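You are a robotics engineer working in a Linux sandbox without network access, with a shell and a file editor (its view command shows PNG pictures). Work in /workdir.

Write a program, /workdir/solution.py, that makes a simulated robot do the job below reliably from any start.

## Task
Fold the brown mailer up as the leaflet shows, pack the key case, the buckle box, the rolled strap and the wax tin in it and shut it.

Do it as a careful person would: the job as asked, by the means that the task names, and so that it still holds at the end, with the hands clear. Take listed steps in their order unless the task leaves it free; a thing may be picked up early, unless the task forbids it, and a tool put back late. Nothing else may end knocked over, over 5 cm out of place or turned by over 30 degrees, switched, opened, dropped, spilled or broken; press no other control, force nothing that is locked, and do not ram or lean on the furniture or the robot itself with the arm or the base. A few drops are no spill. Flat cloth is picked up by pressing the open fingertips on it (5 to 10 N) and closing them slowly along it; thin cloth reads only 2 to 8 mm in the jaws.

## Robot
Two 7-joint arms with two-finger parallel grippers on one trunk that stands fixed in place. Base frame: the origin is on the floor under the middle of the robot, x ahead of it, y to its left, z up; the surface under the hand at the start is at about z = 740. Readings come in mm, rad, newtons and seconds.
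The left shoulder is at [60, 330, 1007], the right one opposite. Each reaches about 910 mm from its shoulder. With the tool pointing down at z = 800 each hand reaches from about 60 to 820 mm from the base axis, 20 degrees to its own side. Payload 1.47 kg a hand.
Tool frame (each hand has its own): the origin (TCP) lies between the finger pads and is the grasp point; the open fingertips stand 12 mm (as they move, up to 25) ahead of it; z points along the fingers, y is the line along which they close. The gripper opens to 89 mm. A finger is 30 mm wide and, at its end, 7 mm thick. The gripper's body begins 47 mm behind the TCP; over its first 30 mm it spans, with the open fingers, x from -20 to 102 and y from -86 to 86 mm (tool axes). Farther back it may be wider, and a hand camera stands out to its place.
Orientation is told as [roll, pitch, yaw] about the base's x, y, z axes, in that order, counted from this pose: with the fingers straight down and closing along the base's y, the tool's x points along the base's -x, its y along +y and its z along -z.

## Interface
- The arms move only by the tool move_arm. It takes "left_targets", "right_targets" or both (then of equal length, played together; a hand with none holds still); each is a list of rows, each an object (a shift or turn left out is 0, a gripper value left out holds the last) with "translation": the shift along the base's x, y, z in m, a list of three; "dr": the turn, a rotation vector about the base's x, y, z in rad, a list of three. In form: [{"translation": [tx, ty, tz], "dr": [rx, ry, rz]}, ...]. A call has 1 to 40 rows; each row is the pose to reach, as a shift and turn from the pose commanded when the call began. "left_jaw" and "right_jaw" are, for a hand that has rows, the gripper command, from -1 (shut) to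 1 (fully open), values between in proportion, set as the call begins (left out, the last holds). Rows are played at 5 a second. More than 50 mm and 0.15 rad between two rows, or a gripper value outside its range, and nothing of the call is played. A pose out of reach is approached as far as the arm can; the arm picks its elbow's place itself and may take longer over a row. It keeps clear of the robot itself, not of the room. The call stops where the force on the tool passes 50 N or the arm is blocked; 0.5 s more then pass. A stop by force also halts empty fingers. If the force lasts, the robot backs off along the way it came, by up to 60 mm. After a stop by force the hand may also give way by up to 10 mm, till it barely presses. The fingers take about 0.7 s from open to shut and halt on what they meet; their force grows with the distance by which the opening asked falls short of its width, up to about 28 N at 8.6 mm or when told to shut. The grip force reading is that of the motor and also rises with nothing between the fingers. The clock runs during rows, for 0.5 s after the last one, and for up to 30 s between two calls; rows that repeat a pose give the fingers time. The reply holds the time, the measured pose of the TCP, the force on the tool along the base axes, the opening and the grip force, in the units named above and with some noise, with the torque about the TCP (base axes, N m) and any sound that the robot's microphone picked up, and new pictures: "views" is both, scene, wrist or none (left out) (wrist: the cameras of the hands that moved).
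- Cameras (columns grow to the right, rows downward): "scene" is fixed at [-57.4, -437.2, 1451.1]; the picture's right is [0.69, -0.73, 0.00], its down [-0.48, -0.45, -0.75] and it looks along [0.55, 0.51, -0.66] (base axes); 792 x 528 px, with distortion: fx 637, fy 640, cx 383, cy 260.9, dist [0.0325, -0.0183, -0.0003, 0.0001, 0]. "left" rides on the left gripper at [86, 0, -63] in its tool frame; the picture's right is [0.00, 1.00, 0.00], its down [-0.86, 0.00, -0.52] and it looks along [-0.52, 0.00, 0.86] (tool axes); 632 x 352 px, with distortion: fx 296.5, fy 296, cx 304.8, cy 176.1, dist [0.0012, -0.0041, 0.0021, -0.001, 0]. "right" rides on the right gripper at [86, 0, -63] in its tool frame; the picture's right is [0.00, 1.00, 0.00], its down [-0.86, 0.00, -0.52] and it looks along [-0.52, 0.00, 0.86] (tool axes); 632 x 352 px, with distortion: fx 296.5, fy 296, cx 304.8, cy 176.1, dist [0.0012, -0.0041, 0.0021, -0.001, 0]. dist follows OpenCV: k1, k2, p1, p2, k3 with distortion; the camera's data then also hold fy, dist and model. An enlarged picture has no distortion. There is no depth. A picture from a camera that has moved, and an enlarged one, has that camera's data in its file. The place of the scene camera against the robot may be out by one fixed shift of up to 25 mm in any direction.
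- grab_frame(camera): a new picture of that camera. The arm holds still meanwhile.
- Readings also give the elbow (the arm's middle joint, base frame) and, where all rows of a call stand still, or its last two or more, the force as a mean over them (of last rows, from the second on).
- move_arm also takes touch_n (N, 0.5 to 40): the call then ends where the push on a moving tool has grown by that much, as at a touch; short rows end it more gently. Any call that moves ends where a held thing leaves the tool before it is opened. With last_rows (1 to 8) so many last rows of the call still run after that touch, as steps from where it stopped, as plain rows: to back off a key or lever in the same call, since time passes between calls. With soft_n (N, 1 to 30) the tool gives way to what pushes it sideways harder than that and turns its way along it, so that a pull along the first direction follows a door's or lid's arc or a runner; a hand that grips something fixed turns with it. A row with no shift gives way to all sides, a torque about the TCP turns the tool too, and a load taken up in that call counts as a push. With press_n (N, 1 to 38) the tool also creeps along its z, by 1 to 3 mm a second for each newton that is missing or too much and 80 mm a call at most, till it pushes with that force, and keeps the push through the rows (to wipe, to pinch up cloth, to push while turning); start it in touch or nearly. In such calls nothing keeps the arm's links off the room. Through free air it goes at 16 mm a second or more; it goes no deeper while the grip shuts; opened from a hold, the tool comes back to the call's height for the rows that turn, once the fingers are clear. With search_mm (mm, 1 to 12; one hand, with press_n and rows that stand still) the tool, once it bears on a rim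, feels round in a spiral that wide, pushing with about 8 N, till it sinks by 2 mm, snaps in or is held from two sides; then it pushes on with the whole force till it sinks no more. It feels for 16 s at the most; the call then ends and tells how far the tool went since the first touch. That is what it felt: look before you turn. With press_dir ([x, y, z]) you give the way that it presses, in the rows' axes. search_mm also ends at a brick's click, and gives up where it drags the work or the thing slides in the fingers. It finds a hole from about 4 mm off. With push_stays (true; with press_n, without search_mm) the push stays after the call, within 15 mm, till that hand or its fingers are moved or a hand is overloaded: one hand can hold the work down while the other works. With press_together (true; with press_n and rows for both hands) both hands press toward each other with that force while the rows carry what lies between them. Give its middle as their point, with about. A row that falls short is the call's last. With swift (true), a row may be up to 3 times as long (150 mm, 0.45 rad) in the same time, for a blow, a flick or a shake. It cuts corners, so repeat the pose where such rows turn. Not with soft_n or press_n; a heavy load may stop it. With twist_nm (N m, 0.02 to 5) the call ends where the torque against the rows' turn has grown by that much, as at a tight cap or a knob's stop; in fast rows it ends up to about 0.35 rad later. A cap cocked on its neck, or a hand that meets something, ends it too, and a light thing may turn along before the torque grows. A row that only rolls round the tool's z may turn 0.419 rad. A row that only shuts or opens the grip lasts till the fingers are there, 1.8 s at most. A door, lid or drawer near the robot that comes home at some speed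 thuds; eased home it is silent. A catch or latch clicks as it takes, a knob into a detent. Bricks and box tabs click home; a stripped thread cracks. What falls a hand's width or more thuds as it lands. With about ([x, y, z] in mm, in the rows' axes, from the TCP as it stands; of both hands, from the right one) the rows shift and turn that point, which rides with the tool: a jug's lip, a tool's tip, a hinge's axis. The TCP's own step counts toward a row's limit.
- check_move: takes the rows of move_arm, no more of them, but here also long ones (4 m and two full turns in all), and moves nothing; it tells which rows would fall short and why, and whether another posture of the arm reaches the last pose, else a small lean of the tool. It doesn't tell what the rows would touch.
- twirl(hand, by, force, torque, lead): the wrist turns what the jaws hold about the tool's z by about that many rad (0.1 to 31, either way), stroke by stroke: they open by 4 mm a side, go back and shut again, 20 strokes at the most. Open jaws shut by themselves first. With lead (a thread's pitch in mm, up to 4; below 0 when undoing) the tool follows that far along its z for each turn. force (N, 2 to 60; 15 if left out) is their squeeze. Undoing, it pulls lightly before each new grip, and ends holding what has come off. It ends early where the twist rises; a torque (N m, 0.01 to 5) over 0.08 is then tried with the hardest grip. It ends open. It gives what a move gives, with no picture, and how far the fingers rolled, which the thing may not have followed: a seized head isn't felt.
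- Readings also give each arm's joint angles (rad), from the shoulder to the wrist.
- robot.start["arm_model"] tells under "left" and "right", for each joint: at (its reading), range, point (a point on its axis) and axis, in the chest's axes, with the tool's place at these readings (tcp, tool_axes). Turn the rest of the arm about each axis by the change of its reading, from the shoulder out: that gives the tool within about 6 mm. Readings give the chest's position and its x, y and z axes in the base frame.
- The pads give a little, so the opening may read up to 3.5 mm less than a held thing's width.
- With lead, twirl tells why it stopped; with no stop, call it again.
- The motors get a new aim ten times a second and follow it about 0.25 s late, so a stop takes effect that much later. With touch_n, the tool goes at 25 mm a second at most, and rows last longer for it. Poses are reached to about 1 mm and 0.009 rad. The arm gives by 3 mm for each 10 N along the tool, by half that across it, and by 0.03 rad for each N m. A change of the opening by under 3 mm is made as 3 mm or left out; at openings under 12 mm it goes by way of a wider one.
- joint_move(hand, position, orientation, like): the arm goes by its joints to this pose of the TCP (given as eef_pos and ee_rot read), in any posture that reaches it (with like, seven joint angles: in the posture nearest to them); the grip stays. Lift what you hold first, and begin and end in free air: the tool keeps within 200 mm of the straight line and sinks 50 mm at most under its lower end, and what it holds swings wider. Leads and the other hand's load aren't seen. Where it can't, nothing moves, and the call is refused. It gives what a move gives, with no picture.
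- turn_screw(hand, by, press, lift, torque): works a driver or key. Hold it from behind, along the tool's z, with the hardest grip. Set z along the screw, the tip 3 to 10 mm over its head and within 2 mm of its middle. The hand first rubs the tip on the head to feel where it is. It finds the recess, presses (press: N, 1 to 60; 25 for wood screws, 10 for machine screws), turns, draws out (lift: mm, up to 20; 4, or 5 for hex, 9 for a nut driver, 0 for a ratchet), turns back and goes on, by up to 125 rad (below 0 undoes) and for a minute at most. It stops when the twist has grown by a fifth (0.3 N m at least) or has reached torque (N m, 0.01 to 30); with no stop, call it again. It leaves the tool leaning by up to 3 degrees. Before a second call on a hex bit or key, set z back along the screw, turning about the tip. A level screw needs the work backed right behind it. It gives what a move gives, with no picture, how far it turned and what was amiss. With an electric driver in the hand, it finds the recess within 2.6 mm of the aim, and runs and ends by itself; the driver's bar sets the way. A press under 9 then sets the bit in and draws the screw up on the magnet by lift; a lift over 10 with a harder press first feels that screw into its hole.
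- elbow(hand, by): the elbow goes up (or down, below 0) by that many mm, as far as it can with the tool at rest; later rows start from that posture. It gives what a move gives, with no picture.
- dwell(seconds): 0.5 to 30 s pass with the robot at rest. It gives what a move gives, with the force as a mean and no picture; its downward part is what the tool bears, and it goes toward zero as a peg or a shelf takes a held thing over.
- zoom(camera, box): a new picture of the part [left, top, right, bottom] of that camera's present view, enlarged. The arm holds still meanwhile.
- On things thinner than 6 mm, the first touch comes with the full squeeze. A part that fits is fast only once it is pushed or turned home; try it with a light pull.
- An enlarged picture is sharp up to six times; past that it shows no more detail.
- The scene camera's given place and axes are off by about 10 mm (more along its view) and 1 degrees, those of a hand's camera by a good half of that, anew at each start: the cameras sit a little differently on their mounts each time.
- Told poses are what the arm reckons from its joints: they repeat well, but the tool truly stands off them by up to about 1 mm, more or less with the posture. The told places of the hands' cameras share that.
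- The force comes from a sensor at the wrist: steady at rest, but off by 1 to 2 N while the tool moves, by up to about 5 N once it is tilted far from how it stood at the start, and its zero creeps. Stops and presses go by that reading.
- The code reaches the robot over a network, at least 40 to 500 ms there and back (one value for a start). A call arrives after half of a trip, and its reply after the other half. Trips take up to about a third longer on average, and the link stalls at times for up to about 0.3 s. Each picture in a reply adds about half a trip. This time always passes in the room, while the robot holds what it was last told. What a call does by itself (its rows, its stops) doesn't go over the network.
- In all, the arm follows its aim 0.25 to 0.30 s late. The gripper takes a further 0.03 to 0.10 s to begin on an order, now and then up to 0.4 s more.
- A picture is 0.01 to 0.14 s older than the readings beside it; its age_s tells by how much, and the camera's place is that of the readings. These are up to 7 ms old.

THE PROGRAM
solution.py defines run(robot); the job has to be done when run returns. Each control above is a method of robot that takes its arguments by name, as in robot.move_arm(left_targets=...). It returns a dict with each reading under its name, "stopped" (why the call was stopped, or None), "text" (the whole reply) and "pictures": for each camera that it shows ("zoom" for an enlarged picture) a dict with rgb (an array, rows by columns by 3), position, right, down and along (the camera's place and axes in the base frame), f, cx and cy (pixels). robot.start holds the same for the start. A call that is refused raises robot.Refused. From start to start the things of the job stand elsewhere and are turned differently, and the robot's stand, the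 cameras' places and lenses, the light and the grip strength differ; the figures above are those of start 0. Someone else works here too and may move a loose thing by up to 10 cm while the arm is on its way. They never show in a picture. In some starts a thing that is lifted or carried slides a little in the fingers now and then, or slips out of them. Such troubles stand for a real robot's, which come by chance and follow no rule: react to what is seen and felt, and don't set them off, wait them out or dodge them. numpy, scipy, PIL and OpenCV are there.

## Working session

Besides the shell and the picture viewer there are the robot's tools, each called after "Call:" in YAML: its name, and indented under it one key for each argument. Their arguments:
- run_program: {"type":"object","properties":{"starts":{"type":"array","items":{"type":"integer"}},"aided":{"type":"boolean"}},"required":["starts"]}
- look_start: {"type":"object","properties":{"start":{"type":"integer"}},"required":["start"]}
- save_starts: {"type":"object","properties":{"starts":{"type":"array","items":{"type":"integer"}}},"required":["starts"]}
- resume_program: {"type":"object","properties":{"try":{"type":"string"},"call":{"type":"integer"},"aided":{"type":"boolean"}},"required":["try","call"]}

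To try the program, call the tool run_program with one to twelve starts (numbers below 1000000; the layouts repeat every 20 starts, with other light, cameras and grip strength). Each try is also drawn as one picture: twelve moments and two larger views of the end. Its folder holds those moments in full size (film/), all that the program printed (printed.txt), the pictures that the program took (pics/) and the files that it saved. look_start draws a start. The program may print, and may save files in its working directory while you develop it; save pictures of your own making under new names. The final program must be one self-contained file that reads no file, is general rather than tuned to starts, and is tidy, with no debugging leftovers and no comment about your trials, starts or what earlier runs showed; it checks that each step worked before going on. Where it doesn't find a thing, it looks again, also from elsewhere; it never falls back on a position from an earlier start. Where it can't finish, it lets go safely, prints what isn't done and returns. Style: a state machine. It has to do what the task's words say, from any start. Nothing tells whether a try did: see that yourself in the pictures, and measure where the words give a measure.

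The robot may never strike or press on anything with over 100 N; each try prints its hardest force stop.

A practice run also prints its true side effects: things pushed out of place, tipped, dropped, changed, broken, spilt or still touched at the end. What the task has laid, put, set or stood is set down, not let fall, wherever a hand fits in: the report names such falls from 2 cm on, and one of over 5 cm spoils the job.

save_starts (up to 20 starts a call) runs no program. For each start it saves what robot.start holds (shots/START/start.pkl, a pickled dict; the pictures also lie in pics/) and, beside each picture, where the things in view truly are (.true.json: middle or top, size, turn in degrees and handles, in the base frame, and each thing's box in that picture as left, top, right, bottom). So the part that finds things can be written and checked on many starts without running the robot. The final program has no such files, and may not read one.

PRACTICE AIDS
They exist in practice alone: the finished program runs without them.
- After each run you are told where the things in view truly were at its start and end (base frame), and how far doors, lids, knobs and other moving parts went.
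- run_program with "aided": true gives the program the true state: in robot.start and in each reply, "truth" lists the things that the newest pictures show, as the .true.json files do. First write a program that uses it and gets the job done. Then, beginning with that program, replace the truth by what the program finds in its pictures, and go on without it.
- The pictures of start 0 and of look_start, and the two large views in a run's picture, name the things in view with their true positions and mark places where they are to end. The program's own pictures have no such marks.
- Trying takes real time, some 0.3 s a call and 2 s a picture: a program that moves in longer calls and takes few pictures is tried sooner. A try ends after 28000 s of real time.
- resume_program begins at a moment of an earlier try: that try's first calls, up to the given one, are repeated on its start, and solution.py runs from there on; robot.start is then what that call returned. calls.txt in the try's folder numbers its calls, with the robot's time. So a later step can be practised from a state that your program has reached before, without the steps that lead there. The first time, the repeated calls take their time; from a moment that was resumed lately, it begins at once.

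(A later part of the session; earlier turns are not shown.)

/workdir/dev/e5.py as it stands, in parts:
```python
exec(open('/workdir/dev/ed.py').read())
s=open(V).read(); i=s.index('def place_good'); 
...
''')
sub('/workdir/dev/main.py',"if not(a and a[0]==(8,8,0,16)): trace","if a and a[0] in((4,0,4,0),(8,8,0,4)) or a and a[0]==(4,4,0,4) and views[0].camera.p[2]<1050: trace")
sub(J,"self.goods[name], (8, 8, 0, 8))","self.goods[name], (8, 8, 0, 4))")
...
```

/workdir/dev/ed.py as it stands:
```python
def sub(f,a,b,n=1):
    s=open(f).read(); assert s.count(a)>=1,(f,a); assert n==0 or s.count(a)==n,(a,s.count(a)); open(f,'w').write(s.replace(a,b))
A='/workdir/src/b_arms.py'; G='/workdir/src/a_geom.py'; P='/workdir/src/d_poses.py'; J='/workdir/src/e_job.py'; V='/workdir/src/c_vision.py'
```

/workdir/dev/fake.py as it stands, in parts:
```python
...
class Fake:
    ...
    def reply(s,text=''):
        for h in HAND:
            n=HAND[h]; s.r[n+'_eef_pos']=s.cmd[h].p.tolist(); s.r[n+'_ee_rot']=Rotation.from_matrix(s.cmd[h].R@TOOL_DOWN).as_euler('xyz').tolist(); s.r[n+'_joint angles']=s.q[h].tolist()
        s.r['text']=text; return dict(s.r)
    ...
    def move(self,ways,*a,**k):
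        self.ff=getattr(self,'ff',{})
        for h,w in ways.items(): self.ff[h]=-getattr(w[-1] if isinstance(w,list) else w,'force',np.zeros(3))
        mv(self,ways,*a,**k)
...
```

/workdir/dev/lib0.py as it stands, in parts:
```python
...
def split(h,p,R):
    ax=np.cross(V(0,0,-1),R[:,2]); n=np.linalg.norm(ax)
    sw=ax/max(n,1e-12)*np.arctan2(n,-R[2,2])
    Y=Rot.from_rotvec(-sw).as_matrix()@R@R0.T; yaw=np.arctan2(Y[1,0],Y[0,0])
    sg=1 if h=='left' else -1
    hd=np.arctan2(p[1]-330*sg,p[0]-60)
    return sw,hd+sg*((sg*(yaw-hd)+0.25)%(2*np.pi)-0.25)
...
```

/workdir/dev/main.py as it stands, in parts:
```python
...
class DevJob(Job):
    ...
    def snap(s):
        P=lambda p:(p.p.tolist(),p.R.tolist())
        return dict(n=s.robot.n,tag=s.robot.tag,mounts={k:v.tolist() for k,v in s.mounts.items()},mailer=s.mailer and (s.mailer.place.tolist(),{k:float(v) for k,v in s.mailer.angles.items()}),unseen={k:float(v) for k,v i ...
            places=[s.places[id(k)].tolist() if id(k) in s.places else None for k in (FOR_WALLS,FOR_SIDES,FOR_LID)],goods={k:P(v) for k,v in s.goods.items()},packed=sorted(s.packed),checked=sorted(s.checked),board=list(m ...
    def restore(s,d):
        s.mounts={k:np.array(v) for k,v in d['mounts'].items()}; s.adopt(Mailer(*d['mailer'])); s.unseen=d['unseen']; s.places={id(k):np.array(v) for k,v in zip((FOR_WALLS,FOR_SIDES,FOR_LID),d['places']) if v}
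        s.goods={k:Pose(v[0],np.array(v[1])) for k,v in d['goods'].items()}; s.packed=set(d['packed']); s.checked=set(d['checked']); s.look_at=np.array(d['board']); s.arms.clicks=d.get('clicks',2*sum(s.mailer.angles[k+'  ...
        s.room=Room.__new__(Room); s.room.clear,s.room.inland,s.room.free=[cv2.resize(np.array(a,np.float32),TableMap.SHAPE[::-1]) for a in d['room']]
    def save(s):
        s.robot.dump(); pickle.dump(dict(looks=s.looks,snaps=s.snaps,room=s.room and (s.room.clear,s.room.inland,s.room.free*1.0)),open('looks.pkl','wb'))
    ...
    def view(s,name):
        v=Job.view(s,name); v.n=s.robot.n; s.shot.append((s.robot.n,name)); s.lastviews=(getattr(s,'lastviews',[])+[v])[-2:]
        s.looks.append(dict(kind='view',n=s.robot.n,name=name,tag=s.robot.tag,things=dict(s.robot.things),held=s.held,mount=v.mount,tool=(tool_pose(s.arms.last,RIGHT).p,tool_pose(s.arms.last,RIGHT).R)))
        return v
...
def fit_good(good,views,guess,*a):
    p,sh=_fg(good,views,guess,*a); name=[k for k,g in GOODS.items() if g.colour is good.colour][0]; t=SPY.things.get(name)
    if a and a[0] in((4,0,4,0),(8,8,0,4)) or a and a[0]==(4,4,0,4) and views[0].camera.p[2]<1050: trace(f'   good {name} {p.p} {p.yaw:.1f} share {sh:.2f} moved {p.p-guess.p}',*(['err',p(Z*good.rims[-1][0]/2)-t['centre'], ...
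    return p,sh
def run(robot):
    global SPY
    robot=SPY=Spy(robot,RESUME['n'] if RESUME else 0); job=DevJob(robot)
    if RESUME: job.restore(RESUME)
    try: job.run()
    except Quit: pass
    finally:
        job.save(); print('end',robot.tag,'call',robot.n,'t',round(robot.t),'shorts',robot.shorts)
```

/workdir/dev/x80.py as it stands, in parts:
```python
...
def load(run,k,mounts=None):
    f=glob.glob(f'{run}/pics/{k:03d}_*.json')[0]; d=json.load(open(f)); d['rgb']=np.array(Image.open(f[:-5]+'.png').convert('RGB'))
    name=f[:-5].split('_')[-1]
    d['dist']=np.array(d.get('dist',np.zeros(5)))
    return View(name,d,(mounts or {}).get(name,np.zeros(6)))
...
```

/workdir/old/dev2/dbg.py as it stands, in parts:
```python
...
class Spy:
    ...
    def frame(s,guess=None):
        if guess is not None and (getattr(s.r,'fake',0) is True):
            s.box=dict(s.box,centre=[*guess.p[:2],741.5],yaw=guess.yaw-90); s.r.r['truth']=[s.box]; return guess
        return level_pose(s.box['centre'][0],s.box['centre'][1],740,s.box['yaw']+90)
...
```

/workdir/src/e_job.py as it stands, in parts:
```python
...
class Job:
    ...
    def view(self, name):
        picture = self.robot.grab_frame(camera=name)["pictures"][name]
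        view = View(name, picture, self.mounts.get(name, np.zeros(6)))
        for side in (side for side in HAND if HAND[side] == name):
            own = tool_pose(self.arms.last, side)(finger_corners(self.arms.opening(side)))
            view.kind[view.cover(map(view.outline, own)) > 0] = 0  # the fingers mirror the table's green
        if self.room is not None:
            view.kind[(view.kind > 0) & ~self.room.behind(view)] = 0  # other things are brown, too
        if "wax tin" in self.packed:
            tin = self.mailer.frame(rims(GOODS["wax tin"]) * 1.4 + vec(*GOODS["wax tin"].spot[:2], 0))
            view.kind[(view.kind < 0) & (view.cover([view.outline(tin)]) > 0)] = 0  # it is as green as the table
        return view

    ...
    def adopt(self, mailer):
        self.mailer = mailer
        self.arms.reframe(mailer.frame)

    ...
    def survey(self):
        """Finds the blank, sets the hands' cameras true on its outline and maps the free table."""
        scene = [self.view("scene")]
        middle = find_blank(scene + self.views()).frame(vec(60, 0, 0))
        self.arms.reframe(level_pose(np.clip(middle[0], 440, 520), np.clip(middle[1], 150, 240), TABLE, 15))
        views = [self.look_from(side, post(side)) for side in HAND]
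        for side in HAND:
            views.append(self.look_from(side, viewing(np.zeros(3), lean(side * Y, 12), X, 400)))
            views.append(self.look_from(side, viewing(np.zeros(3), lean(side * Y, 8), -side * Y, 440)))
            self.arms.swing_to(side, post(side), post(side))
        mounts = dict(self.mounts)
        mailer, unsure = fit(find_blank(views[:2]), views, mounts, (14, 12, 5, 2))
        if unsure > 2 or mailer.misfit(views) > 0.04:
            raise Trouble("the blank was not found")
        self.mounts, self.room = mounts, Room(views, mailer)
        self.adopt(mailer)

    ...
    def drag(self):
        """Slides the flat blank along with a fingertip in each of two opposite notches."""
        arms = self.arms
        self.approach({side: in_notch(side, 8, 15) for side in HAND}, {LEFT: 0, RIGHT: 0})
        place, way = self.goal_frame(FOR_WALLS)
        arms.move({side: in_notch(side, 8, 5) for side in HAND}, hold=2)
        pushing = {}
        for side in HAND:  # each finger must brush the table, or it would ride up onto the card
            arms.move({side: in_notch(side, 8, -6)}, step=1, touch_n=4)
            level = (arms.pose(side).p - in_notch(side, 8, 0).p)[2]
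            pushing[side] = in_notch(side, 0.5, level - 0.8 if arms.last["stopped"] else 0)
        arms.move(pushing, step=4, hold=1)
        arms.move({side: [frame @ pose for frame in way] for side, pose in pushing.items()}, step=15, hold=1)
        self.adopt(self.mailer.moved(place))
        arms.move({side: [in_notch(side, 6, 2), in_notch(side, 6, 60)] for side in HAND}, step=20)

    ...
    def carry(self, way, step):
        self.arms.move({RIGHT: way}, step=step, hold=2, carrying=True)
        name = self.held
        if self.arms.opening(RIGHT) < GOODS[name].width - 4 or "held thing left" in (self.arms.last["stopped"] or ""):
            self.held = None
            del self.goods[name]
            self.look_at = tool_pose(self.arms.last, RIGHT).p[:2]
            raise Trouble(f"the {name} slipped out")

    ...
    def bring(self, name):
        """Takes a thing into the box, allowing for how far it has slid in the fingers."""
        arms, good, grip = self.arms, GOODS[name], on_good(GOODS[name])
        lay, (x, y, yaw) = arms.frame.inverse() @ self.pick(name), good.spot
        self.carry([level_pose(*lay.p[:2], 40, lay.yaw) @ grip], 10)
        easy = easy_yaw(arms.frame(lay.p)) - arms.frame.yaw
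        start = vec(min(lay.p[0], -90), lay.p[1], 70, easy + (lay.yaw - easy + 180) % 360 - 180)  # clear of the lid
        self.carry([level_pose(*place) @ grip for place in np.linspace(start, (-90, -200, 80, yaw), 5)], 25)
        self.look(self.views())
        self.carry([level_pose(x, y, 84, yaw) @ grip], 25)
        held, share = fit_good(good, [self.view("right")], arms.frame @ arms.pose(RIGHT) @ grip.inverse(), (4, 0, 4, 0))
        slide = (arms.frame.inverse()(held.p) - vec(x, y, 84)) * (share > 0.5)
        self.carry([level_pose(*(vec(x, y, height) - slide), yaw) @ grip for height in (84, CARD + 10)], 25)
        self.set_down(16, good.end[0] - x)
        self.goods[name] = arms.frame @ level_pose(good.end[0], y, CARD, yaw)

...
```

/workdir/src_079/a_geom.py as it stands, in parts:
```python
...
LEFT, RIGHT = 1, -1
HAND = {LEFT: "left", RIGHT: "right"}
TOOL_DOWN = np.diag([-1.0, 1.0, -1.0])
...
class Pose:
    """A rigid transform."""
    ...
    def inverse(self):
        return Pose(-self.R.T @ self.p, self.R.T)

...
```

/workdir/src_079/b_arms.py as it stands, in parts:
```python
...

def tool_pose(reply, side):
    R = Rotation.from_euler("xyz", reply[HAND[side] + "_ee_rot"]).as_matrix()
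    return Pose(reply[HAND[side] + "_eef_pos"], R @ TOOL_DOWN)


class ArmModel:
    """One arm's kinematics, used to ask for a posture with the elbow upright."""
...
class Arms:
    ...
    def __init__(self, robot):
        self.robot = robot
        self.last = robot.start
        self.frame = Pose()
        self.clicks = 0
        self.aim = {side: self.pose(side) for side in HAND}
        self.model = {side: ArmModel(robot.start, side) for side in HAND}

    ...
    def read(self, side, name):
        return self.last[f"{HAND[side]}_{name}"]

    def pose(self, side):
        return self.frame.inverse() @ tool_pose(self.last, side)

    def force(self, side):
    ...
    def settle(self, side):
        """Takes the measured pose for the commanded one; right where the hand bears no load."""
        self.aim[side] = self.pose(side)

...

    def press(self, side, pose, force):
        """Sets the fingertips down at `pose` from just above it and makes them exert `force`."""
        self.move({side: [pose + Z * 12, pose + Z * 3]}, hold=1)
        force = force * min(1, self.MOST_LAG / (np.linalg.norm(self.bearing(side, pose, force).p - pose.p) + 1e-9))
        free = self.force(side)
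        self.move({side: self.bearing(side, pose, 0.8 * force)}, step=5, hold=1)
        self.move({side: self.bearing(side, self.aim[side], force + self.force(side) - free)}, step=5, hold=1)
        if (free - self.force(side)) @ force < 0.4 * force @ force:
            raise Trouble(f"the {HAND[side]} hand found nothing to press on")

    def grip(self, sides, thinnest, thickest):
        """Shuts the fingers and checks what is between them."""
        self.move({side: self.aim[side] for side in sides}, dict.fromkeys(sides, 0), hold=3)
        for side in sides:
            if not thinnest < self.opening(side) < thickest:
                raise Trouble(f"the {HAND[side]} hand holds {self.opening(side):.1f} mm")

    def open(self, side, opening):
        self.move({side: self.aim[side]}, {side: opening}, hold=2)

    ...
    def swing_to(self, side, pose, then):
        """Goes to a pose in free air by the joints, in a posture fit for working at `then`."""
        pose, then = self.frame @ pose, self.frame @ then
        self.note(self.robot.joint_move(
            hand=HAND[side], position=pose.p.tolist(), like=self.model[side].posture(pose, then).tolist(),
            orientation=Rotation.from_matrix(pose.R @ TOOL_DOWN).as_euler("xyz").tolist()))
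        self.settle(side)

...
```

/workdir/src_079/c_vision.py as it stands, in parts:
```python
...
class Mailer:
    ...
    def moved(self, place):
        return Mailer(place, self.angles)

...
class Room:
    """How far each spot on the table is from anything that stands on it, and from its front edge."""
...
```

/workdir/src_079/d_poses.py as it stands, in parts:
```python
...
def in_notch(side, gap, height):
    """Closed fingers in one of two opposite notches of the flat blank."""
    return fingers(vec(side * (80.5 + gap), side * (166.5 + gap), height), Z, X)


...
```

```bash
cd /workdir && python3 - <<'EOF'
exec(open('/workdir/dev/ed.py').read())
s=open('/workdir/src/e_job.py').read()
a=s.index("        pushing = {}\n"); b=s.index("        self.adopt(self.mailer.moved(place))\n        arms.move({side: [in_notch(side, 6, 2)")
s=s[:a]+'''        for side in HAND:
            arms.gauge(side, in_notch(side, 8, 0))
        pushing = {side: in_notch(side, 0.5, -0.8) for side in HAND}  # brushing the table, so as not to ride up
        arms.move(pushing, step=4, hold=1)
        arms.move({side: [frame @ pose for frame in way] for side, pose in pushing.items()}, step=15, hold=1)
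'''+s[b:]
open('/workdir/src/e_job.py','w').write(s)
sub(A,'''def tool_pose(reply, side):
    R = Rotation.from_euler("xyz", reply[HAND[side] + "_ee_rot"]).as_matrix()
    return Pose(reply[HAND[side] + "_eef_pos"], R @ TOOL_DOWN)


''','')
sub(A,'''        self.clicks = 0
''','''        self.clicks = 0
        self.rise = dict.fromkeys(HAND, 0.0)  # how much higher each tool stands than it is told to
''')
sub(A,'''    def pose(self, side):
        return self.frame.inverse() @ tool_pose(self.last, side)
''','''    def base_pose(self, side):
        R = Rotation.from_euler("xyz", self.read(side, "ee_rot")).as_matrix()
        return Pose(self.read(side, "eef_pos"), R @ TOOL_DOWN) + Z * self.rise[side]

    def pose(self, side):
        return self.frame.inverse() @ self.base_pose(side)
''')
sub(A,'''    def press(self, side, pose, force):''','''    def gauge(self, side, pose):
        """Lowers the fingertips until they touch, as they should at `pose`, and takes the tool's height from that."""
        self.move({side: pose - Z * 6}, step=1, touch_n=4)
        if self.last["stopped"]:
            self.rise[side] += pose.p[2] - self.pose(side).p[2]
            self.settle(side)
        else:
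            self.move({side: pose + Z * 2})

    def press(self, side, pose, force):''')
sub(A,"pose, then = self.frame @ pose, self.frame @ then","pose, then = self.frame @ pose - Z * self.rise[side], self.frame @ then")
sub(J,"tool_pose(self.arms.last, side)(finger","self.arms.base_pose(side)(finger")
sub(J,"tool_pose(self.arms.last, RIGHT).p[:2]","self.arms.base_pose(RIGHT).p[:2]")
sub(J,'''        held, share = fit_good(good, [self.view("right")], arms.frame @ arms.pose(RIGHT) @ grip.inverse(), (4, 0, 4, 0))''','''        held, share = fit_good(good, [self.view("right")], arms.base_pose(RIGHT) @ grip.inverse(), (4, 0, 4, 0))''')
sub('/workdir/dev/main.py',"tool=(tool_pose(s.arms.last,RIGHT).p,tool_pose(s.arms.last,RIGHT).R)","tool=(s.arms.base_pose(RIGHT).p,s.arms.base_pose(RIGHT).R)")
sub('/workdir/dev/main.py',"clicks=s.arms.clicks)","clicks=s.arms.clicks,rise={k:float(v) for k,v in s.arms.rise.items()})")
sub('/workdir/dev/main.py',"        s.room=Room.__new__","        s.arms.rise=d.get('rise',s.arms.rise); [s.arms.settle(k) for k in HAND]\n        s.room=Room.__new__")
sub('/workdir/dev/main.py',"'shorts',robot.shorts)","'shorts',robot.shorts,'rise',{k:round(float(v),1) for k,v in job.arms.rise.items()})")
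EOF
grep -n "tool_pose" src/*.py dev/main.py dev/dbg.py dev/fake.py; python3 - <<'EOF'
import difflib
for s in (136,137):
    def rd(r):
        L=[l.split() for l in open(f'/workdir/runs/{r}_start{s}/calls.txt')]; L=[l for l in L if len(l)>3]; t=[float(l[1]) for l in L]
        return [(int(l[0]),l[3],t[i],t[i]-t[i-1] if i else 0) for i,l in enumerate(L)]
    a,b=rd('080'),rd('083'); print(s,len(a),len(b))
    for op,i,j,k,l in difflib.SequenceMatcher(None,[x[1] for x in a],[x[1] for x in b],autojunk=False).get_opcodes():
        if op!='equal': print(' ',op,i,j,k,l,'t',a[min(i,len(a)-1)][2],[x[1][:4] for x in a[i:j]][:30])
EOF
```

```text
dev/fake.py:13:        s.cmd={h:tool_pose(s.r,h) for h in HAND}; s.trace=[]; s.snaps=[]
136 570 546
  insert 40 40 40 43 t 76.6 []
  delete 51 52 54 54 t 93.0 ['move']
  delete 90 91 92 92 t 184.3 ['move']
  insert 249 249 250 251 t 530.1 []
  delete 374 401 376 376 t 763.5 ['move', 'join', 'dwel', 'grab', 'join', 'move', 'grab', 'move', 'grab', 'move', 'join', 'dwel', 'grab', 'join', 'move', 'move', 'move', 'move', 'move', 'join', 'dwel', 'grab', 'join', 'move', 'move', 'move', 'move']
  insert 562 562 537 538 t 1152.8 []
137 542 548
  insert 40 40 40 43 t 87.8 []
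  insert 51 51 54 56 t 104.2 []
  insert 215 215 220 221 t 465.8 []
  insert 232 232 238 239 t 493.5 []
  delete 533 534 540 540 t 1077.6 ['move']
```

```bash
cd /workdir && sed -i 's/s.cmd={h:tool_pose(s.r,h) for h in HAND}/s.cmd={h:Pose(s.r[HAND[h]+"_eef_pos"],Rotation.from_euler("xyz",s.r[HAND[h]+"_ee_rot"]).as_matrix()@TOOL_DOWN) for h in HAND}/' dev/fake.py; sed -n 366,425p runs/080_start136/calls.txt | tr '\n' ';'; echo; sed -n 515,542p runs/080_start137/calls.txt | tr '\n' ';'; python3 - <<'EOF'
import glob,json,numpy as np
from PIL import Image,ImageDraw
run='/workdir/runs/080_start136'
calls=[l.split() for l in open(run+'/calls.txt')]; g=[int(c[0]) for c in calls if len(c)>3 and c[3]=='grab_frame']
F=sorted([f for f in glob.glob(run+'/pics/*.png') if not f.split('/')[-1].startswith('000')],key=lambda f:int(f.split('/')[-1].split('_')[0]))
ims=[]
for n,f in zip(g,F):
    if 366<n<415:
        im=Image.open(f).convert('RGB').resize((421,235)); ImageDraw.Draw(im).text((4,4),f'{n} {f[-13:]}',fill=(255,255,0)); ims.append(np.array(im))
while len(ims)%3: ims.append(ims[0]*0)
Image.fromarray(np.vstack([np.hstack(ims[i:i+3]) for i in range(0,len(ims),3)])).save('/workdir/pics/v.png')
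EOF
```

```text
366 743.2 s move_arm;367 744.6 s move_arm;368 746.1 s move_arm;369 747.4 s move_arm;370 753.5 s move_arm;371 756.3 s move_arm;372 758.0 s move_arm;373 760.1 s move_arm;374 761.6 s joint_move;375 763.5 s move_arm;376 769.6 s joint_move;377 770.7 s dwell;378 770.9 s grab_frame;379 774.6 s joint_move;380 775.9 s move_arm;381 776.0 s grab_frame;382 777.7 s move_arm;383 777.9 s grab_frame;384 779.6 s move_arm;385 782.6 s joint_move;386 783.8 s dwell;387 783.9 s grab_frame;388 787.0 s joint_move;389 788.5 s move_arm;390 794.4 s move_arm;391 795.6 s move_arm;392 797.8 s move_arm;393 799.7 s move_arm;394 802.1 s joint_move;395 803.3 s dwell;396 803.4 s grab_frame;397 806.5 s joint_move;398 807.8 s move_arm;399 813.7 s move_arm;400 815.0 s move_arm;401 817.1 s move_arm;402 819.0 s move_arm;403 821.5 s joint_move;404 822.7 s dwell;405 822.8 s grab_frame;406 826.5 s joint_move;407 828.0 s move_arm;408 828.2 s grab_frame;409 829.8 s move_arm;410 830.0 s grab_frame;411 831.3 s move_arm;412 833.4 s move_arm;413 835.1 s move_arm;414 837.0 s move_arm;415 842.6 s move_arm;416 842.7 s grab_frame;417 843.0 s grab_frame;418 846.4 s move_arm;419 846.5 s grab_frame;420 848.6 s move_arm;421 850.8 s move_arm;422 852.5 s move_arm;423 854.6 s move_arm;424 859.4 s move_arm;425 861.5 s move_arm;
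515 1031.5 s grab_frame;516 1031.8 s grab_frame;517 1034.8 s move_arm;518 1038.1 s move_arm;519 1041.0 s move_arm;520 1044.1 s move_arm;521 1046.2 s move_arm;522 1048.9 s move_arm;523 1050.8 s move_arm;524 1055.5 s move_arm;525 1057.4 s move_arm;526 1060.3 s move_arm;527 1061.4 s move_arm;528 1064.7 s move_arm;529 1066.2 s move_arm;530 1072.3 s move_arm;531 1074.4 s move_arm;532 1075.5 s move_arm;533 1076.8 s move_arm;534 1077.6 s move_arm;535 1083.3 s dwell;536 1085.6 s move_arm;537 1089.2 s joint_move;538 1090.3 s dwell;539 1090.5 s grab_frame;540 1091.9 s joint_move;541 1093.1 s dwell;542 1093.2 s grab_frame;
```

View /workdir/pics/v.png

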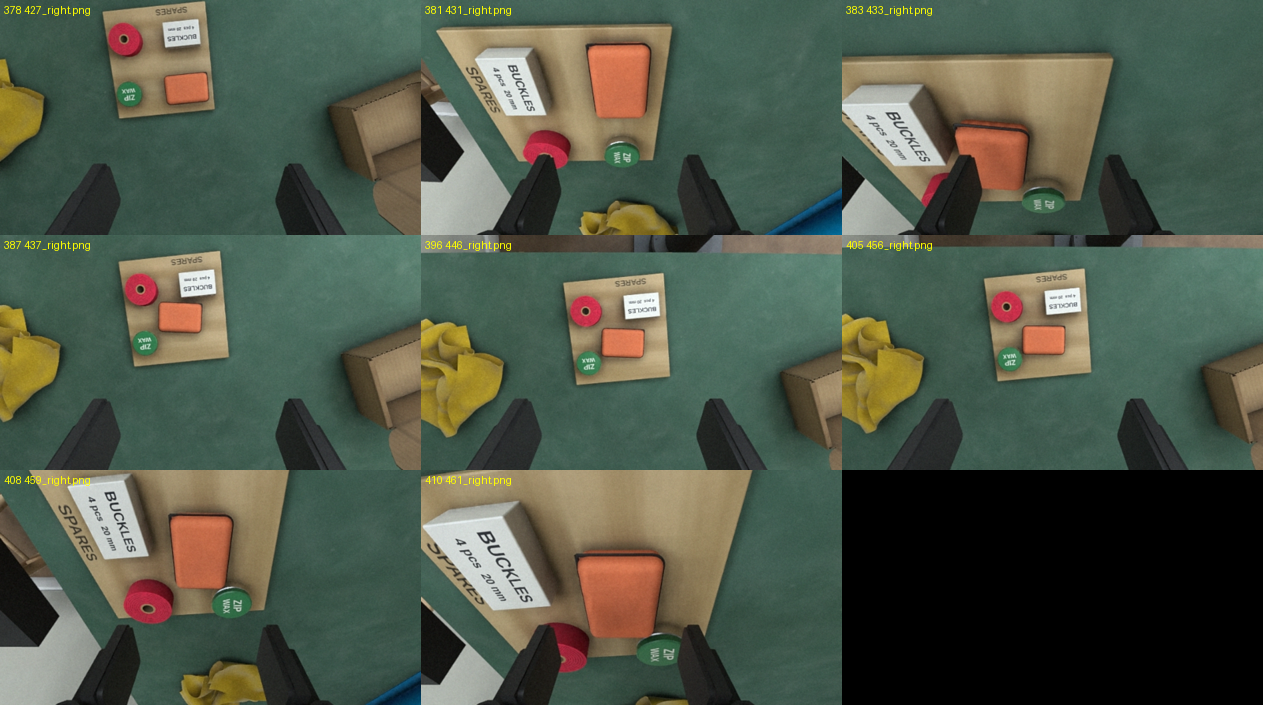

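```bash
cd /workdir && python3 - <<'EOF'
import difflib,numpy as np
s=137
def rd(r):
    L=[l.split() for l in open(f'/workdir/runs/{r}_start{s}/calls.txt')]; L=[l for l in L if len(l)>3]; t=[float(l[1]) for l in L]
    return [(int(l[0]),l[3],t[i],t[i]-t[i-1] if i else 0) for i,l in enumerate(L)]
a,b=rd('080'),rd('083')
import pickle
tags={e['n']:e['tag'] for e in pickle.load(open(f'/workdir/runs/083_start{s}/log.pkl','rb'))}
for op,i,j,k,l in difflib.SequenceMatcher(None,[x[1] for x in a],[x[1] for x in b],autojunk=False).get_opcodes():
    if op=='equal':
        for x,y in zip(a[i:j],b[k:l]):
            if x[1]=='move_arm' and abs(x[3]-y[3])>0.55: print(x[0],y[0],'%.1f %.1f'%(x[3],y[3]),tags.get(y[0]))
EOF
cat > solution.py <<'EOF'
def run(robot):
    print(robot.start["text"][:700]); print(robot.start["stopped"])
EOF
```

```text
37 37 2.5 1.4 place the blank
38 38 4.9 2.4 place the blank
39 39 1.5 2.2 place the blank
40 40 2.3 1.4 place the blank
55 60 1.4 2.1 raise the back wall
56 61 1.6 2.5 raise the back wall
57 62 2.1 1.5 raise the back wall
58 63 2.5 1.5 raise the back wall
78 83 1.7 2.5 raise the back wall
79 84 2.9 2.3 raise the front wall
113 118 2.6 3.3 raise the front wall
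118 123 2.2 2.9 raise the front wall
136 141 2.5 3.2 fold the left ears in
145 150 2.3 2.9 fold the left ears in
171 176 2.2 2.9 fold the right ears in
174 179 2.0 3.0 fold the right ears in
178 183 1.3 2.1 fold the right ears in
181 186 3.3 4.1 fold the right ears in
187 192 1.1 1.9 fold the right ears in
239 246 2.3 1.5 lift the right side
254 261 3.9 3.1 roll the left side in
266 273 1.9 2.6 roll the left side in
270 277 6.1 5.5 roll the left side in
291 298 1.3 2.1 roll the left side in
300 307 2.9 2.3 tip the lid back
317 324 3.5 2.7 tip the lid back
328 335 2.9 2.1 roll the right side in
335 342 6.1 5.3 roll the right side in
347 354 1.1 1.9 roll the right side in
352 359 1.9 2.7 roll the right side in
365 372 1.4 2.4 place it for packing
423 430 2.4 3.3 pack the rolled strap
523 530 1.9 2.5 shut the lid
526 533 2.9 3.7 shut the lid
527 534 1.1 2.3 shut the lid
528 535 3.3 1.3 shut the lid
529 536 1.5 6.1 shut the lid
530 537 6.1 2.1 shut the lid
531 538 2.1 1.2 check the box
```

Call:
resume_program:
  try: "080_start136"
  call: 391

```text
start 136: the program ran to its end; ended at 796 s after 0 calls; force stops 1, the hardest at 50 N; side effects: spares case is still touched; picture: runs/084_start136/film.png
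truly, at the start (base frame, mm): brown mailer middle [445.0, 118.0, 741.0], turned -111.0 degrees; key case middle [446.0, -235.0, 758.0], turned -85.0 degrees; brown mailer inside top [449.0, 116.0, 743.0], turned -111.0 degrees; buckle box middle [354.0, -242.0, 759.0], turned -85.0 degrees; rolled strap middle [364.0, -339.0, 759.0], turned -85.0 degrees; wax tin middle [456.0, -336.0, 758.0], turned -85.0 degrees; brown mailer right back ear middle [488.0, -36.0, 741.0], turned to 0.0 degrees (shut 90.0, open 0.0); brown mailer right outer wall middle [397.0, -9.0, 741.0], turned to 0.0 degrees (shut 90.0, open 0.0); brown mailer back wall middle [534.0, 84.0, 741.0], turned to -0.0 degrees (shut 90.0, open 0.0); spares board middle [398.0, -283.0, 744.0], turned -85.0 degrees; brown mailer right wall top middle [385.0, -41.0, 741.0], turned to 0.0 degrees (shut 90.0, open 0.0); brown mailer right inner wall middle [373.0, -73.0, 741.0], turned to 0.0 degrees (shut 90.0, open 0.0); brown mailer right lid wing middle [583.0, -58.0, 741.0], turned to 0.0 degrees (shut 90.0, open 0.0); brown mailer right front ear middle [311.0, 31.0, 741.0], turned to -0.0 degrees (shut 90.0, open 0.0); brown mailer lid middle [622.0, 51.0, 741.0], turned to 0.0 degrees (shut 90.0, open 0.0); brown mailer front wall middle [356.0, 151.0, 741.0], turned to 0.0 degrees (shut 90.0, open 0.0)
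truly, at the end (base frame, mm): brown mailer middle [500.0, 151.0, 741.0], turned -68.0 degrees; key case middle [414.0, -273.0, 758.0], turned -93.0 degrees; brown mailer inside top [503.0, 153.0, 743.0], turned -68.0 degrees; buckle box middle [357.0, -242.0, 759.0], turned -85.0 degrees; rolled strap middle [367.0, -338.0, 759.0], turned -85.0 degrees; wax tin middle [459.0, -335.0, 758.0], turned -85.0 degrees; spares board middle [401.0, -283.0, 744.0], turned -85.0 degrees; brown mailer left lid wing middle [524.0, 286.0, 868.0], turned to 1.0 degrees (shut 90.0, open 0.0); brown mailer tuck flap middle [580.0, 184.0, 956.0], turned to -1.4 degrees (shut 90.0, open 0.0); brown mailer left wall top middle [462.0, 244.0, 805.0], turned to 89.5 degrees (shut 90.0, open 0.0); brown mailer lid middle [568.0, 179.0, 866.0], turned to -6.9 degrees (shut 90.0, open 0.0); brown mailer left outer wall middle [461.0, 247.0, 773.0], turned to 89.6 degrees (shut 90.0, open 0.0); brown mailer left inner wall middle [463.0, 240.0, 774.0], turned to 89.8 degrees (shut 90.0, open 0.0); brown mailer left front ear middle [429.0, 230.0, 772.0], turned to 89.6 degrees (shut 90.0, open 0.0); brown mailer left back ear middle [495.0, 257.0, 772.0], turned to 89.6 degrees (shut 90.0, open 0.0); brown mailer right front ear middle [504.0, 45.0, 772.0], turned to 89.6 degrees (shut 90.0, open 0.0)
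truly, parts that move: brown mailer right back ear turns from 90 (shut) to 0 (open) degrees: 0 at the start, -1.4 to 139.1 on the way, 89.6 at the end; brown mailer right outer wall turns from 90 (shut) to 0 (open) degrees: 0 at the start, 0 to 90.4 on the way, 89.6 at the end; brown mailer back wall turns from 90 (shut) to 0 (open) degrees: -0 at the start, -0 to 101.5 on the way, 89.5 at the end; brown mailer right wall top turns from 90 (shut) to 0 (open) degrees: 0 at the start, -0.7 to 99 on the way, 90.4 at the end; brown mailer right inner wall turns from 90 (shut) to 0 (open) degrees: 0 at the start, -0.2 to 108.3 on the way, 89 at the end; brown mailer right lid wing turns from 90 (shut) to 0 (open) degrees: 0 at the start, 0 to 0 on the way, -0 at the end; brown mailer right front ear turns from 90 (shut) to 0 (open) degrees: -0 at the start, -32.3 to 139.2 on the way, 89.6 at the end; brown mailer lid turns from 90 (shut) to 0 (open) degrees: 0 at the start, -18.7 to 14.8 on the way, -6.9 at the end
t: 795.6
left_eef_pos: [415.3, 317.0, 1047.7]
left_ee_rot: [0.128, -0.145, -1.203]
left_force: [-1.0, -0.1, -0.4]
left_moment: [0.01, -0.15, 0.0]
left_gripper_width: 0.0
left_finger_force: 20.3
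left_joint angles: [-0.009, -0.565, -0.009, 2.374, 0.094, 1.164, 1.902]
left_elbow: [-52.1, 328.9, 1283.1]
right_eef_pos: [412.4, -274.4, 792.4]
right_ee_rot: [0.353, 0.002, -1.182]
right_force: [-0.1, 0.1, 2.4]
right_moment: [0.09, -0.04, 0.0]
right_gripper_width: 0.0
right_finger_force: 0.0
right_joint angles: [0.899, -0.108, -0.654, 2.896, 0.604, -0.021, -2.332]
right_elbow: [91.0, -342.0, 1303.0]
right joints allow a turn about the tool's z of: [5.76, -2.094]
chest position: [-0.0, -0.0, 1007.1]
c
stopped in row 3 (right hand): the force on the tool passed its limit at 50 N (the readings are from after the stop); the commanded pose is now the measured one
```

Call:
resume_program:
  try: "080_start137"
  call: 526

```text
start 137: the program ran to its end; ended at 1060 s after 0 calls; force stops 1, the hardest at 50 N; side effects: mailer lid is still touched; picture: runs/085_start137/film.png
truly, at the start (base frame, mm): brown mailer middle [435.0, 246.0, 741.0], turned -127.0 degrees; key case middle [377.0, -91.0, 758.0], turned -10.0 degrees; brown mailer inside top [438.0, 243.0, 743.0], turned -127.0 degrees; buckle box middle [358.0, -181.0, 759.0], turned -10.0 degrees; rolled strap middle [454.0, -199.0, 759.0], turned -10.0 degrees; wax tin middle [476.0, -109.0, 758.0], turned -10.0 degrees; brown mailer left outer wall middle [515.0, 354.0, 741.0], turned to 0.0 degrees (shut 90.0, open 0.0); brown mailer left back ear middle [587.0, 293.0, 741.0], turned to 0.0 degrees (shut 90.0, open 0.0); brown mailer left wall top middle [536.0, 382.0, 741.0], turned to 0.0 degrees (shut 90.0, open 0.0); brown mailer left inner wall middle [556.0, 410.0, 741.0], turned to 0.0 degrees (shut 90.0, open 0.0); brown mailer left front ear middle [436.0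, 405.0, 741.0], turned to -0.0 degrees (shut 90.0, open 0.0); brown mailer back wall middle [511.0, 189.0, 741.0], turned to -0.0 degrees (shut 90.0, open 0.0); brown mailer left lid wing middle [657.0, 225.0, 741.0], turned to 0.0 degrees (shut 90.0, open 0.0); spares board middle [410.0, -150.0, 744.0], turned -10.0 degrees; brown mailer front wall middle [358.0, 303.0, 741.0], turned to 0.0 degrees (shut 90.0, open 0.0); brown mailer lid middle [587.0, 133.0, 741.0], turned to 0.0 degrees (shut 90.0, open 0.0)
truly, at the end (base frame, mm): brown mailer middle [492.0, 144.0, 741.0], turned -67.0 degrees; brown mailer inside top [496.0, 146.0, 743.0], turned -67.0 degrees; brown mailer lid middle [494.0, 145.0, 818.0], turned to 76.3 degrees (shut 90.0, open 0.0); brown mailer tuck flap middle [437.0, 121.0, 803.0], turned to 100.1 degrees (shut 90.0, open 0.0); brown mailer front wall middle [433.0, 119.0, 773.0], turned to 89.4 degrees (shut 90.0, open 0.0); brown mailer right lid wing middle [524.0, 57.0, 795.0], turned to 88.7 degrees (shut 90.0, open 0.0); brown mailer right wall top middle [531.0, 52.0, 805.0], turned to 88.0 degrees (shut 90.0, open 0.0); brown mailer right front ear middle [499.0, 38.0, 772.0], turned to 89.6 degrees (shut 90.0, open 0.0); brown mailer right inner wall middle [530.0, 55.0, 774.0], turned to 91.3 degrees (shut 90.0, open 0.0); brown mailer right outer wall middle [533.0, 49.0, 773.0], turned to 89.6 degrees (shut 90.0, open 0.0); brown mailer back wall middle [550.0, 169.0, 773.0], turned to 91.2 degrees (shut 90.0, open 0.0); brown mailer right back ear middle [563.0, 66.0, 771.0], turned to 89.6 degrees (shut 90.0, open 0.0); brown mailer left lid wing middle [452.0, 227.0, 795.0], turned to 88.7 degrees (shut 90.0, open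 0.0); brown mailer left wall top middle [453.0, 236.0, 805.0], turned to 89.3 degrees (shut 90.0, open 0.0); brown mailer left inner wall middle [454.0, 233.0, 774.0], turned to 90.0 degrees (shut 90.0, open 0.0); brown mailer left front ear middle [420.0, 222.0, 772.0], turned to 89.6 degrees (shut 90.0, open 0.0)
truly, parts that move: brown mailer left outer wall turns from 90 (shut) to 0 (open) degrees: 0 at the start, -0.2 to 91.6 on the way, 89.6 at the end; brown mailer left back ear turns from 90 (shut) to 0 (open) degrees: 0 at the start, -0.9 to 137.3 on the way, 89.6 at the end; brown mailer left wall top turns from 90 (shut) to 0 (open) degrees: 0 at the start, 0 to 98.4 on the way, 89.3 at the end; brown mailer left inner wall turns from 90 (shut) to 0 (open) degrees: 0 at the start, -0.2 to 109.8 on the way, 90 at the end; brown mailer left front ear turns from 90 (shut) to 0 (open) degrees: -0 at the start, -31.7 to 140.6 on the way, 89.6 at the end; brown mailer back wall turns from 90 (shut) to 0 (open) degrees: -0 at the start, -0 to 100.2 on the way, 91.2 at the end; brown mailer left lid wing turns from 90 (shut) to 0 (open) degrees: 0 at the start, 0 to 100.4 on the way, 88.7 at the end; brown mailer front wall turns from 90 (shut) to 0 (open) degrees: 0 at the start, 0 to 149.3 on the way, 89.4 at the end
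t: 1060.3
left_eef_pos: [436.0, 368.8, 920.2]
left_ee_rot: [0.586, -0.175, -2.855]
left_force: [-0.1, -0.3, 0.1]
left_mean force: [-0.16, -0.38, 0.12]
left_moment: [0.03, 0.02, 0.02]
left_gripper_width: 56.0
left_finger_force: 0.1
left_joint angles: [-0.328, -0.086, -0.084, 2.332, 0.595, 1.215, -0.377]
left_elbow: [84.0, 343.0, 1303.1]
right_eef_pos: [472.5, 110.3, 845.7]
right_ee_rot: [0.129, 0.003, 1.974]
right_force: [0.1, -0.9, 5.3]
right_mean force: [0.04, -1.71, 5.51]
right_moment: [0.22, -0.25, -0.03]
right_gripper_width: 55.1
right_finger_force: 2.4
right_joint angles: [0.773, 0.668, 0.037, 1.429, 0.028, 1.166, 1.96]
right_elbow: [217.9, -172.9, 1205.0]
left joints allow a turn about
None
```

```bash
cd /workdir && awk '/== shut the lid/{p=1} p' runs/083_start137/trace.txt | cut -c1-170; python3 - <<'EOF'
import pickle,glob,numpy as np
# nearest approach to the joint limits / wrist singularity, by state
R={}
for run in glob.glob('/workdir/runs/083*')+glob.glob('/workdir/runs/072*')+glob.glob('/workdir/runs/069*'):
    for e in pickle.load(open(run+'/log.pkl','rb')):
        if e['what']!='move_arm': continue
        for h in ('left','right'):
            q=e[h+'_joint angles']; R.setdefault((e['tag'],h),[]).append((abs(q[5]),q[3],np.linalg.norm(e[h+'_force']),run[-12:],e['n']))
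for k,v in R.items():
    a=min(v); b=max(v,key=lambda x:x[1]); c=max(v,key=lambda x:x[2])
    if a[0]<0.3 or b[1]>2.8 or c[2]>34: print(k,'j6 %.2f'%a[0],a[3:],'j4 %.2f'%b[1],'F %.0f'%c[2],c[3:])
EOF
python3 -c "
import pickle;d=pickle.load(open('/workdir/shots/0/start.pkl','rb'));print(d['arm_model']['right']['range'])"
```

```text
== shut the lid at call 520 t1061
   look [492.6 147.1  23.4] misfit 0.002 0.4s err [-1.4  0.1  0.4] 
524 t1069 L[-0 -0 0]w56 R[-0 -1 -0]w54 (494,147,-0) 23/0 
525 t1072 L[-0 -0 0]w56 R[-1 -0 1]w54 (493,147,-0) 23/0 lid=50 tuck=67
526 t1075 L[2 -0 0]w56 R[-3 -0 2]w55 (494,147,-0) 24/0 lid=53 tuck=85
527 t1078 L[4 0 1]w56 R[-4 -0 2]w55 (494,146,-0) 24/0 tuck=111
528 t1080 L[3 1 1]w56 R[-4 -1 3]w55 (494,146,-0) 24/0 lid=58
529 t1083 L[-0 -0 0]w56 R[-0 -0 3]w56 (492,145,-0) 24/0 lid=64
530 t1085 L[-0 -0 0]w56 R[-1 -1 4]w56 (492,145,-0) 24/0 lid=68 tuck=108
532 t1092 L[-0 -0 0]w56 R[0 -0 1]w54 (492,145,-0) 23/0 tuck=103 STOP stopped in row 5 (right hand): the held thing left the tool; the commanded pose is now the
533 t1096 L[-0 -0 0]w56 R[-0 -2 4]w54 (492,145,-0) 23/0 lid=79 tuck=99
534 t1098 L[-0 -0 0]w56 R[-0 -1 -0]w54 (492,145,-0) 23/0 
535 t1099 L[-1 -0 0]w56 R[-1 -1 -0]w0 (492,145,-0) 23/0 
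536 t1106 L[-0 -0 0]w56 R[-0 -1 2]w0 (491,144,-0) 23/0 lid=91 tuck=89
537 t1108 L[-0 -0 0]w56 R[-0 -1 -0]w0 (491,144,-0) 23/0 
== check the box at call 537 t1108
   measure [490.2 145.   23. ] misfit 0.004 3.7s err [-0.8  1.   0. ] 
('place the blank', 'left') j6 0.36 ('072_start109', 37) j4 2.85 F 4 ('083_start139', 40)
('raise the back wall', 'left') j6 0.73 ('/069_start89', 59) j4 2.88 F 10 ('083_start135', 60)
('raise the back wall', 'right') j6 0.14 ('/069_start89', 53) j4 2.17 F 30 ('072_start103', 72)
('raise the front wall', 'left') j6 0.50 ('/069_start89', 115) j4 2.83 F 33 ('/069_start98', 93)
('raise the front wall', 'right') j6 0.18 ('/069_start89', 114) j4 2.19 F 23 ('083_start137', 120)
('place it for the sides', 'left') j6 1.07 ('/069_start99', 118) j4 2.81 F 2 ('072_start108', 117)
('fold the left ears in', 'left') j6 0.30 ('/069_start89', 158) j4 2.96 F 3 ('072_start108', 146)
('fold the right ears in', 'right') j6 0.27 ('072_start107', 184) j4 2.24 F 3 ('/069_start89', 261)
('lift the left side', 'left') j6 0.35 ('/069_start83', 204) j4 2.98 F 10 ('/069_start90', 214)
('lift the right side', 'left') j6 0.23 ('072_start114', 249) j4 2.65 F 27 ('072_start116', 273)
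('roll the left side in', 'left') j6 0.04 ('083_start136', 284) j4 2.93 F 37 ('083_start135', 351)
('tip the lid back', 'left') j6 0.42 ('/069_start82', 318) j4 2.85 F 22 ('072_start103', 314)
('roll the right side in', 'left') j6 0.39 ('072_start116', 385) j4 2.83 F 33 ('072_start116', 384)
('roll the right side in', 'right') j6 0.17 ('072_start104', 319) j4 2.30 F 22 ('072_start105', 351)
('pack the key case', 'right') j6 0.19 ('083_start124', 394) j4 3.08 F 4 ('072_start109', 393)
('pack the buckle box', 'right') j6 0.43 ('083_start124', 427) j4 3.04 F 2 ('/069_start83', 417)
('pack the rolled strap', 'right') j6 0.17 ('083_start124', 450) j4 3.00 F 4 ('072_start116', 482)
('pack the wax tin', 'right') j6 0.47 ('/069_start82', 495) j4 3.03 F 2 ('072_start103', 452)
('fold the wings in', 'left') j6 0.00 ('083_start136', 493) j4 2.89 F 26 ('/069_start87', 492)
('fold the wings in', 'right') j6 0.28 ('/069_start87', 492) j4 2.37 F 23 ('/069_start87', 492)
('recover', 'left') j6 0.08 ('/069_start82', 292) j4 2.92 F 20 ('083_start135', 359)
[[-3.05433, 3.05433], [-2.02458, 2.05949], [-3.05433, 3.05433], [-0.05236, 3.15905], [-3.05433, 3.05433], [-1.65806, 3.10669], [-3.05433, 3.05433]]
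```

Call:
resume_program:
  try: "080_start137"
  call: 470

```text
start 137: the program ran to its end; ended at 926 s after 0 calls; force stops 1, the hardest at 50 N; side effects: none; picture: runs/086_start137/film.png
truly, at the start (base frame, mm): brown mailer middle [435.0, 246.0, 741.0], turned -127.0 degrees; key case middle [377.0, -91.0, 758.0], turned -10.0 degrees; brown mailer inside top [438.0, 243.0, 743.0], turned -127.0 degrees; buckle box middle [358.0, -181.0, 759.0], turned -10.0 degrees; rolled strap middle [454.0, -199.0, 759.0], turned -10.0 degrees; wax tin middle [476.0, -109.0, 758.0], turned -10.0 degrees; brown mailer left outer wall middle [515.0, 354.0, 741.0], turned to 0.0 degrees (shut 90.0, open 0.0); brown mailer left back ear middle [587.0, 293.0, 741.0], turned to 0.0 degrees (shut 90.0, open 0.0); brown mailer left wall top middle [536.0, 382.0, 741.0], turned to 0.0 degrees (shut 90.0, open 0.0); brown mailer left inner wall middle [556.0, 410.0, 741.0], turned to 0.0 degrees (shut 90.0, open 0.0); brown mailer left front ear middle [436.0, 405.0, 741.0], turned to -0.0 degrees (shut 90.0, open 0.0); brown mailer back wall middle [511.0, 189.0, 741.0], turned to -0.0 degrees (shut 90.0, open 0.0); brown mailer left lid wing middle [657.0, 225.0, 741.0], turned to 0.0 degrees (shut 90.0, open 0.0); spares board middle [410.0, -150.0, 744.0], turned -10.0 degrees; brown mailer front wall middle [358.0, 303.0, 741.0], turned to 0.0 degrees (shut 90.0, open 0.0); brown mailer lid middle [587.0, 133.0, 741.0], turned to 0.0 degrees (shut 90.0, open 0.0)
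truly, at the end (base frame, mm): brown mailer middle [501.0, 148.0, 741.0], turned -68.0 degrees; key case middle [539.0, 100.0, 752.0], turned 24.0 degrees; brown mailer inside top [505.0, 149.0, 743.0], turned -68.0 degrees; buckle box middle [464.0, 204.0, 753.0], turned 22.0 degrees; rolled strap middle [523.0, 172.0, 753.0], turned 8.0 degrees; wax tin middle [483.0, 146.0, 752.0], turned 27.0 degrees; brown mailer right lid wing middle [610.0, 67.0, 868.0], turned to 0.0 degrees (shut 90.0, open 0.0); brown mailer left lid wing middle [523.0, 281.0, 868.0], turned to 1.0 degrees (shut 90.0, open 0.0); brown mailer tuck flap middle [575.0, 178.0, 956.0], turned to -1.2 degrees (shut 90.0, open 0.0); brown mailer right wall top middle [538.0, 55.0, 805.0], turned to 88.1 degrees (shut 90.0, open 0.0); brown mailer left wall top middle [464.0, 241.0, 805.0], turned to 89.5 degrees (shut 90.0, open 0.0); brown mailer lid middle [567.0, 174.0, 867.0], turned to -4.8 degrees (shut 90.0, open 0.0); brown mailer right outer wall middle [540.0, 52.0, 773.0], turned to 89.6 degrees (shut 90.0, open 0.0); brown mailer left outer wall middle [462.0, 244.0, 773.0], turned to 89.6 degrees (shut 90.0, open 0.0); brown mailer right inner wall middle [537.0, 59.0, 774.0], turned to 91.2 degrees (shut 90.0, open 0.0); brown mailer left inner wall middle [465.0, 237.0, 774.0], turned to 89.9 degrees (shut 90.0, open 0.0)
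truly, parts that move: brown mailer left outer wall turns from 90 (shut) to 0 (open) degrees: 0 at the start, -0.2 to 91.6 on the way, 89.6 at the end; brown mailer left back ear turns from 90 (shut) to 0 (open) degrees: 0 at the start, -0.9 to 137.3 on the way, 89.6 at the end; brown mailer left wall top turns from 90 (shut) to 0 (open) degrees: 0 at the start, 0 to 98.4 on the way, 89.5 at the end; brown mailer left inner wall turns from 90 (shut) to 0 (open) degrees: 0 at the start, -0.2 to 109.8 on the way, 89.9 at the end; brown mailer left front ear turns from 90 (shut) to 0 (open) degrees: -0 at the start, -31.7 to 140.6 on the way, 89.6 at the end; brown mailer back wall turns from 90 (shut) to 0 (open) degrees: -0 at the start, -0 to 100.2 on the way, 89.3 at the end; brown mailer left lid wing turns from 90 (shut) to 0 (open) degrees: 0 at the start, 0 to 5.4 on the way, 1 at the end; brown mailer front wall turns from 90 (shut) to 0 (open) degrees: 0 at the start, 0 to 149.3 on the way, 89.4 at the end
t: 925.5
left_eef_pos: [416.1, 314.4, 1047.9]
left_ee_rot: [0.126, -0.141, -1.206]
left_force: [-0.2, 0.2, -0.4]
left_moment: [-0.06, -0.03, 0.0]
left_gripper_width: 0.0
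left_finger_force: 22.7
left_joint angles: [-0.014, -0.56, 0.005, 2.368, 0.098, 1.166, 1.904]
left_elbow: [-51.1, 328.1, 1282.9]
right_eef_pos: [556.4, -29.9, 1047.6]
right_ee_rot: [-0.126, -0.141, 1.972]
right_force: [-0.1, -0.8, -0.2]
right_moment: [0.13, -0.02, 0.01]
right_gripper_width: 0.0
right_finger_force: 20.7
right_joint angles: [0.489, 0.234, 0.009, 1.56, 0.134, 1.211, 1.637]
right_elbow: [164.9, -274.0, 1280.0]
chest position: [0.1, 0.1, 1007.1]
chest axes: [[1.0, 0.0, 0.0], [0.0, 1.0, 0.0], [0.0, 0.0, 1.0]]
stop
None
```

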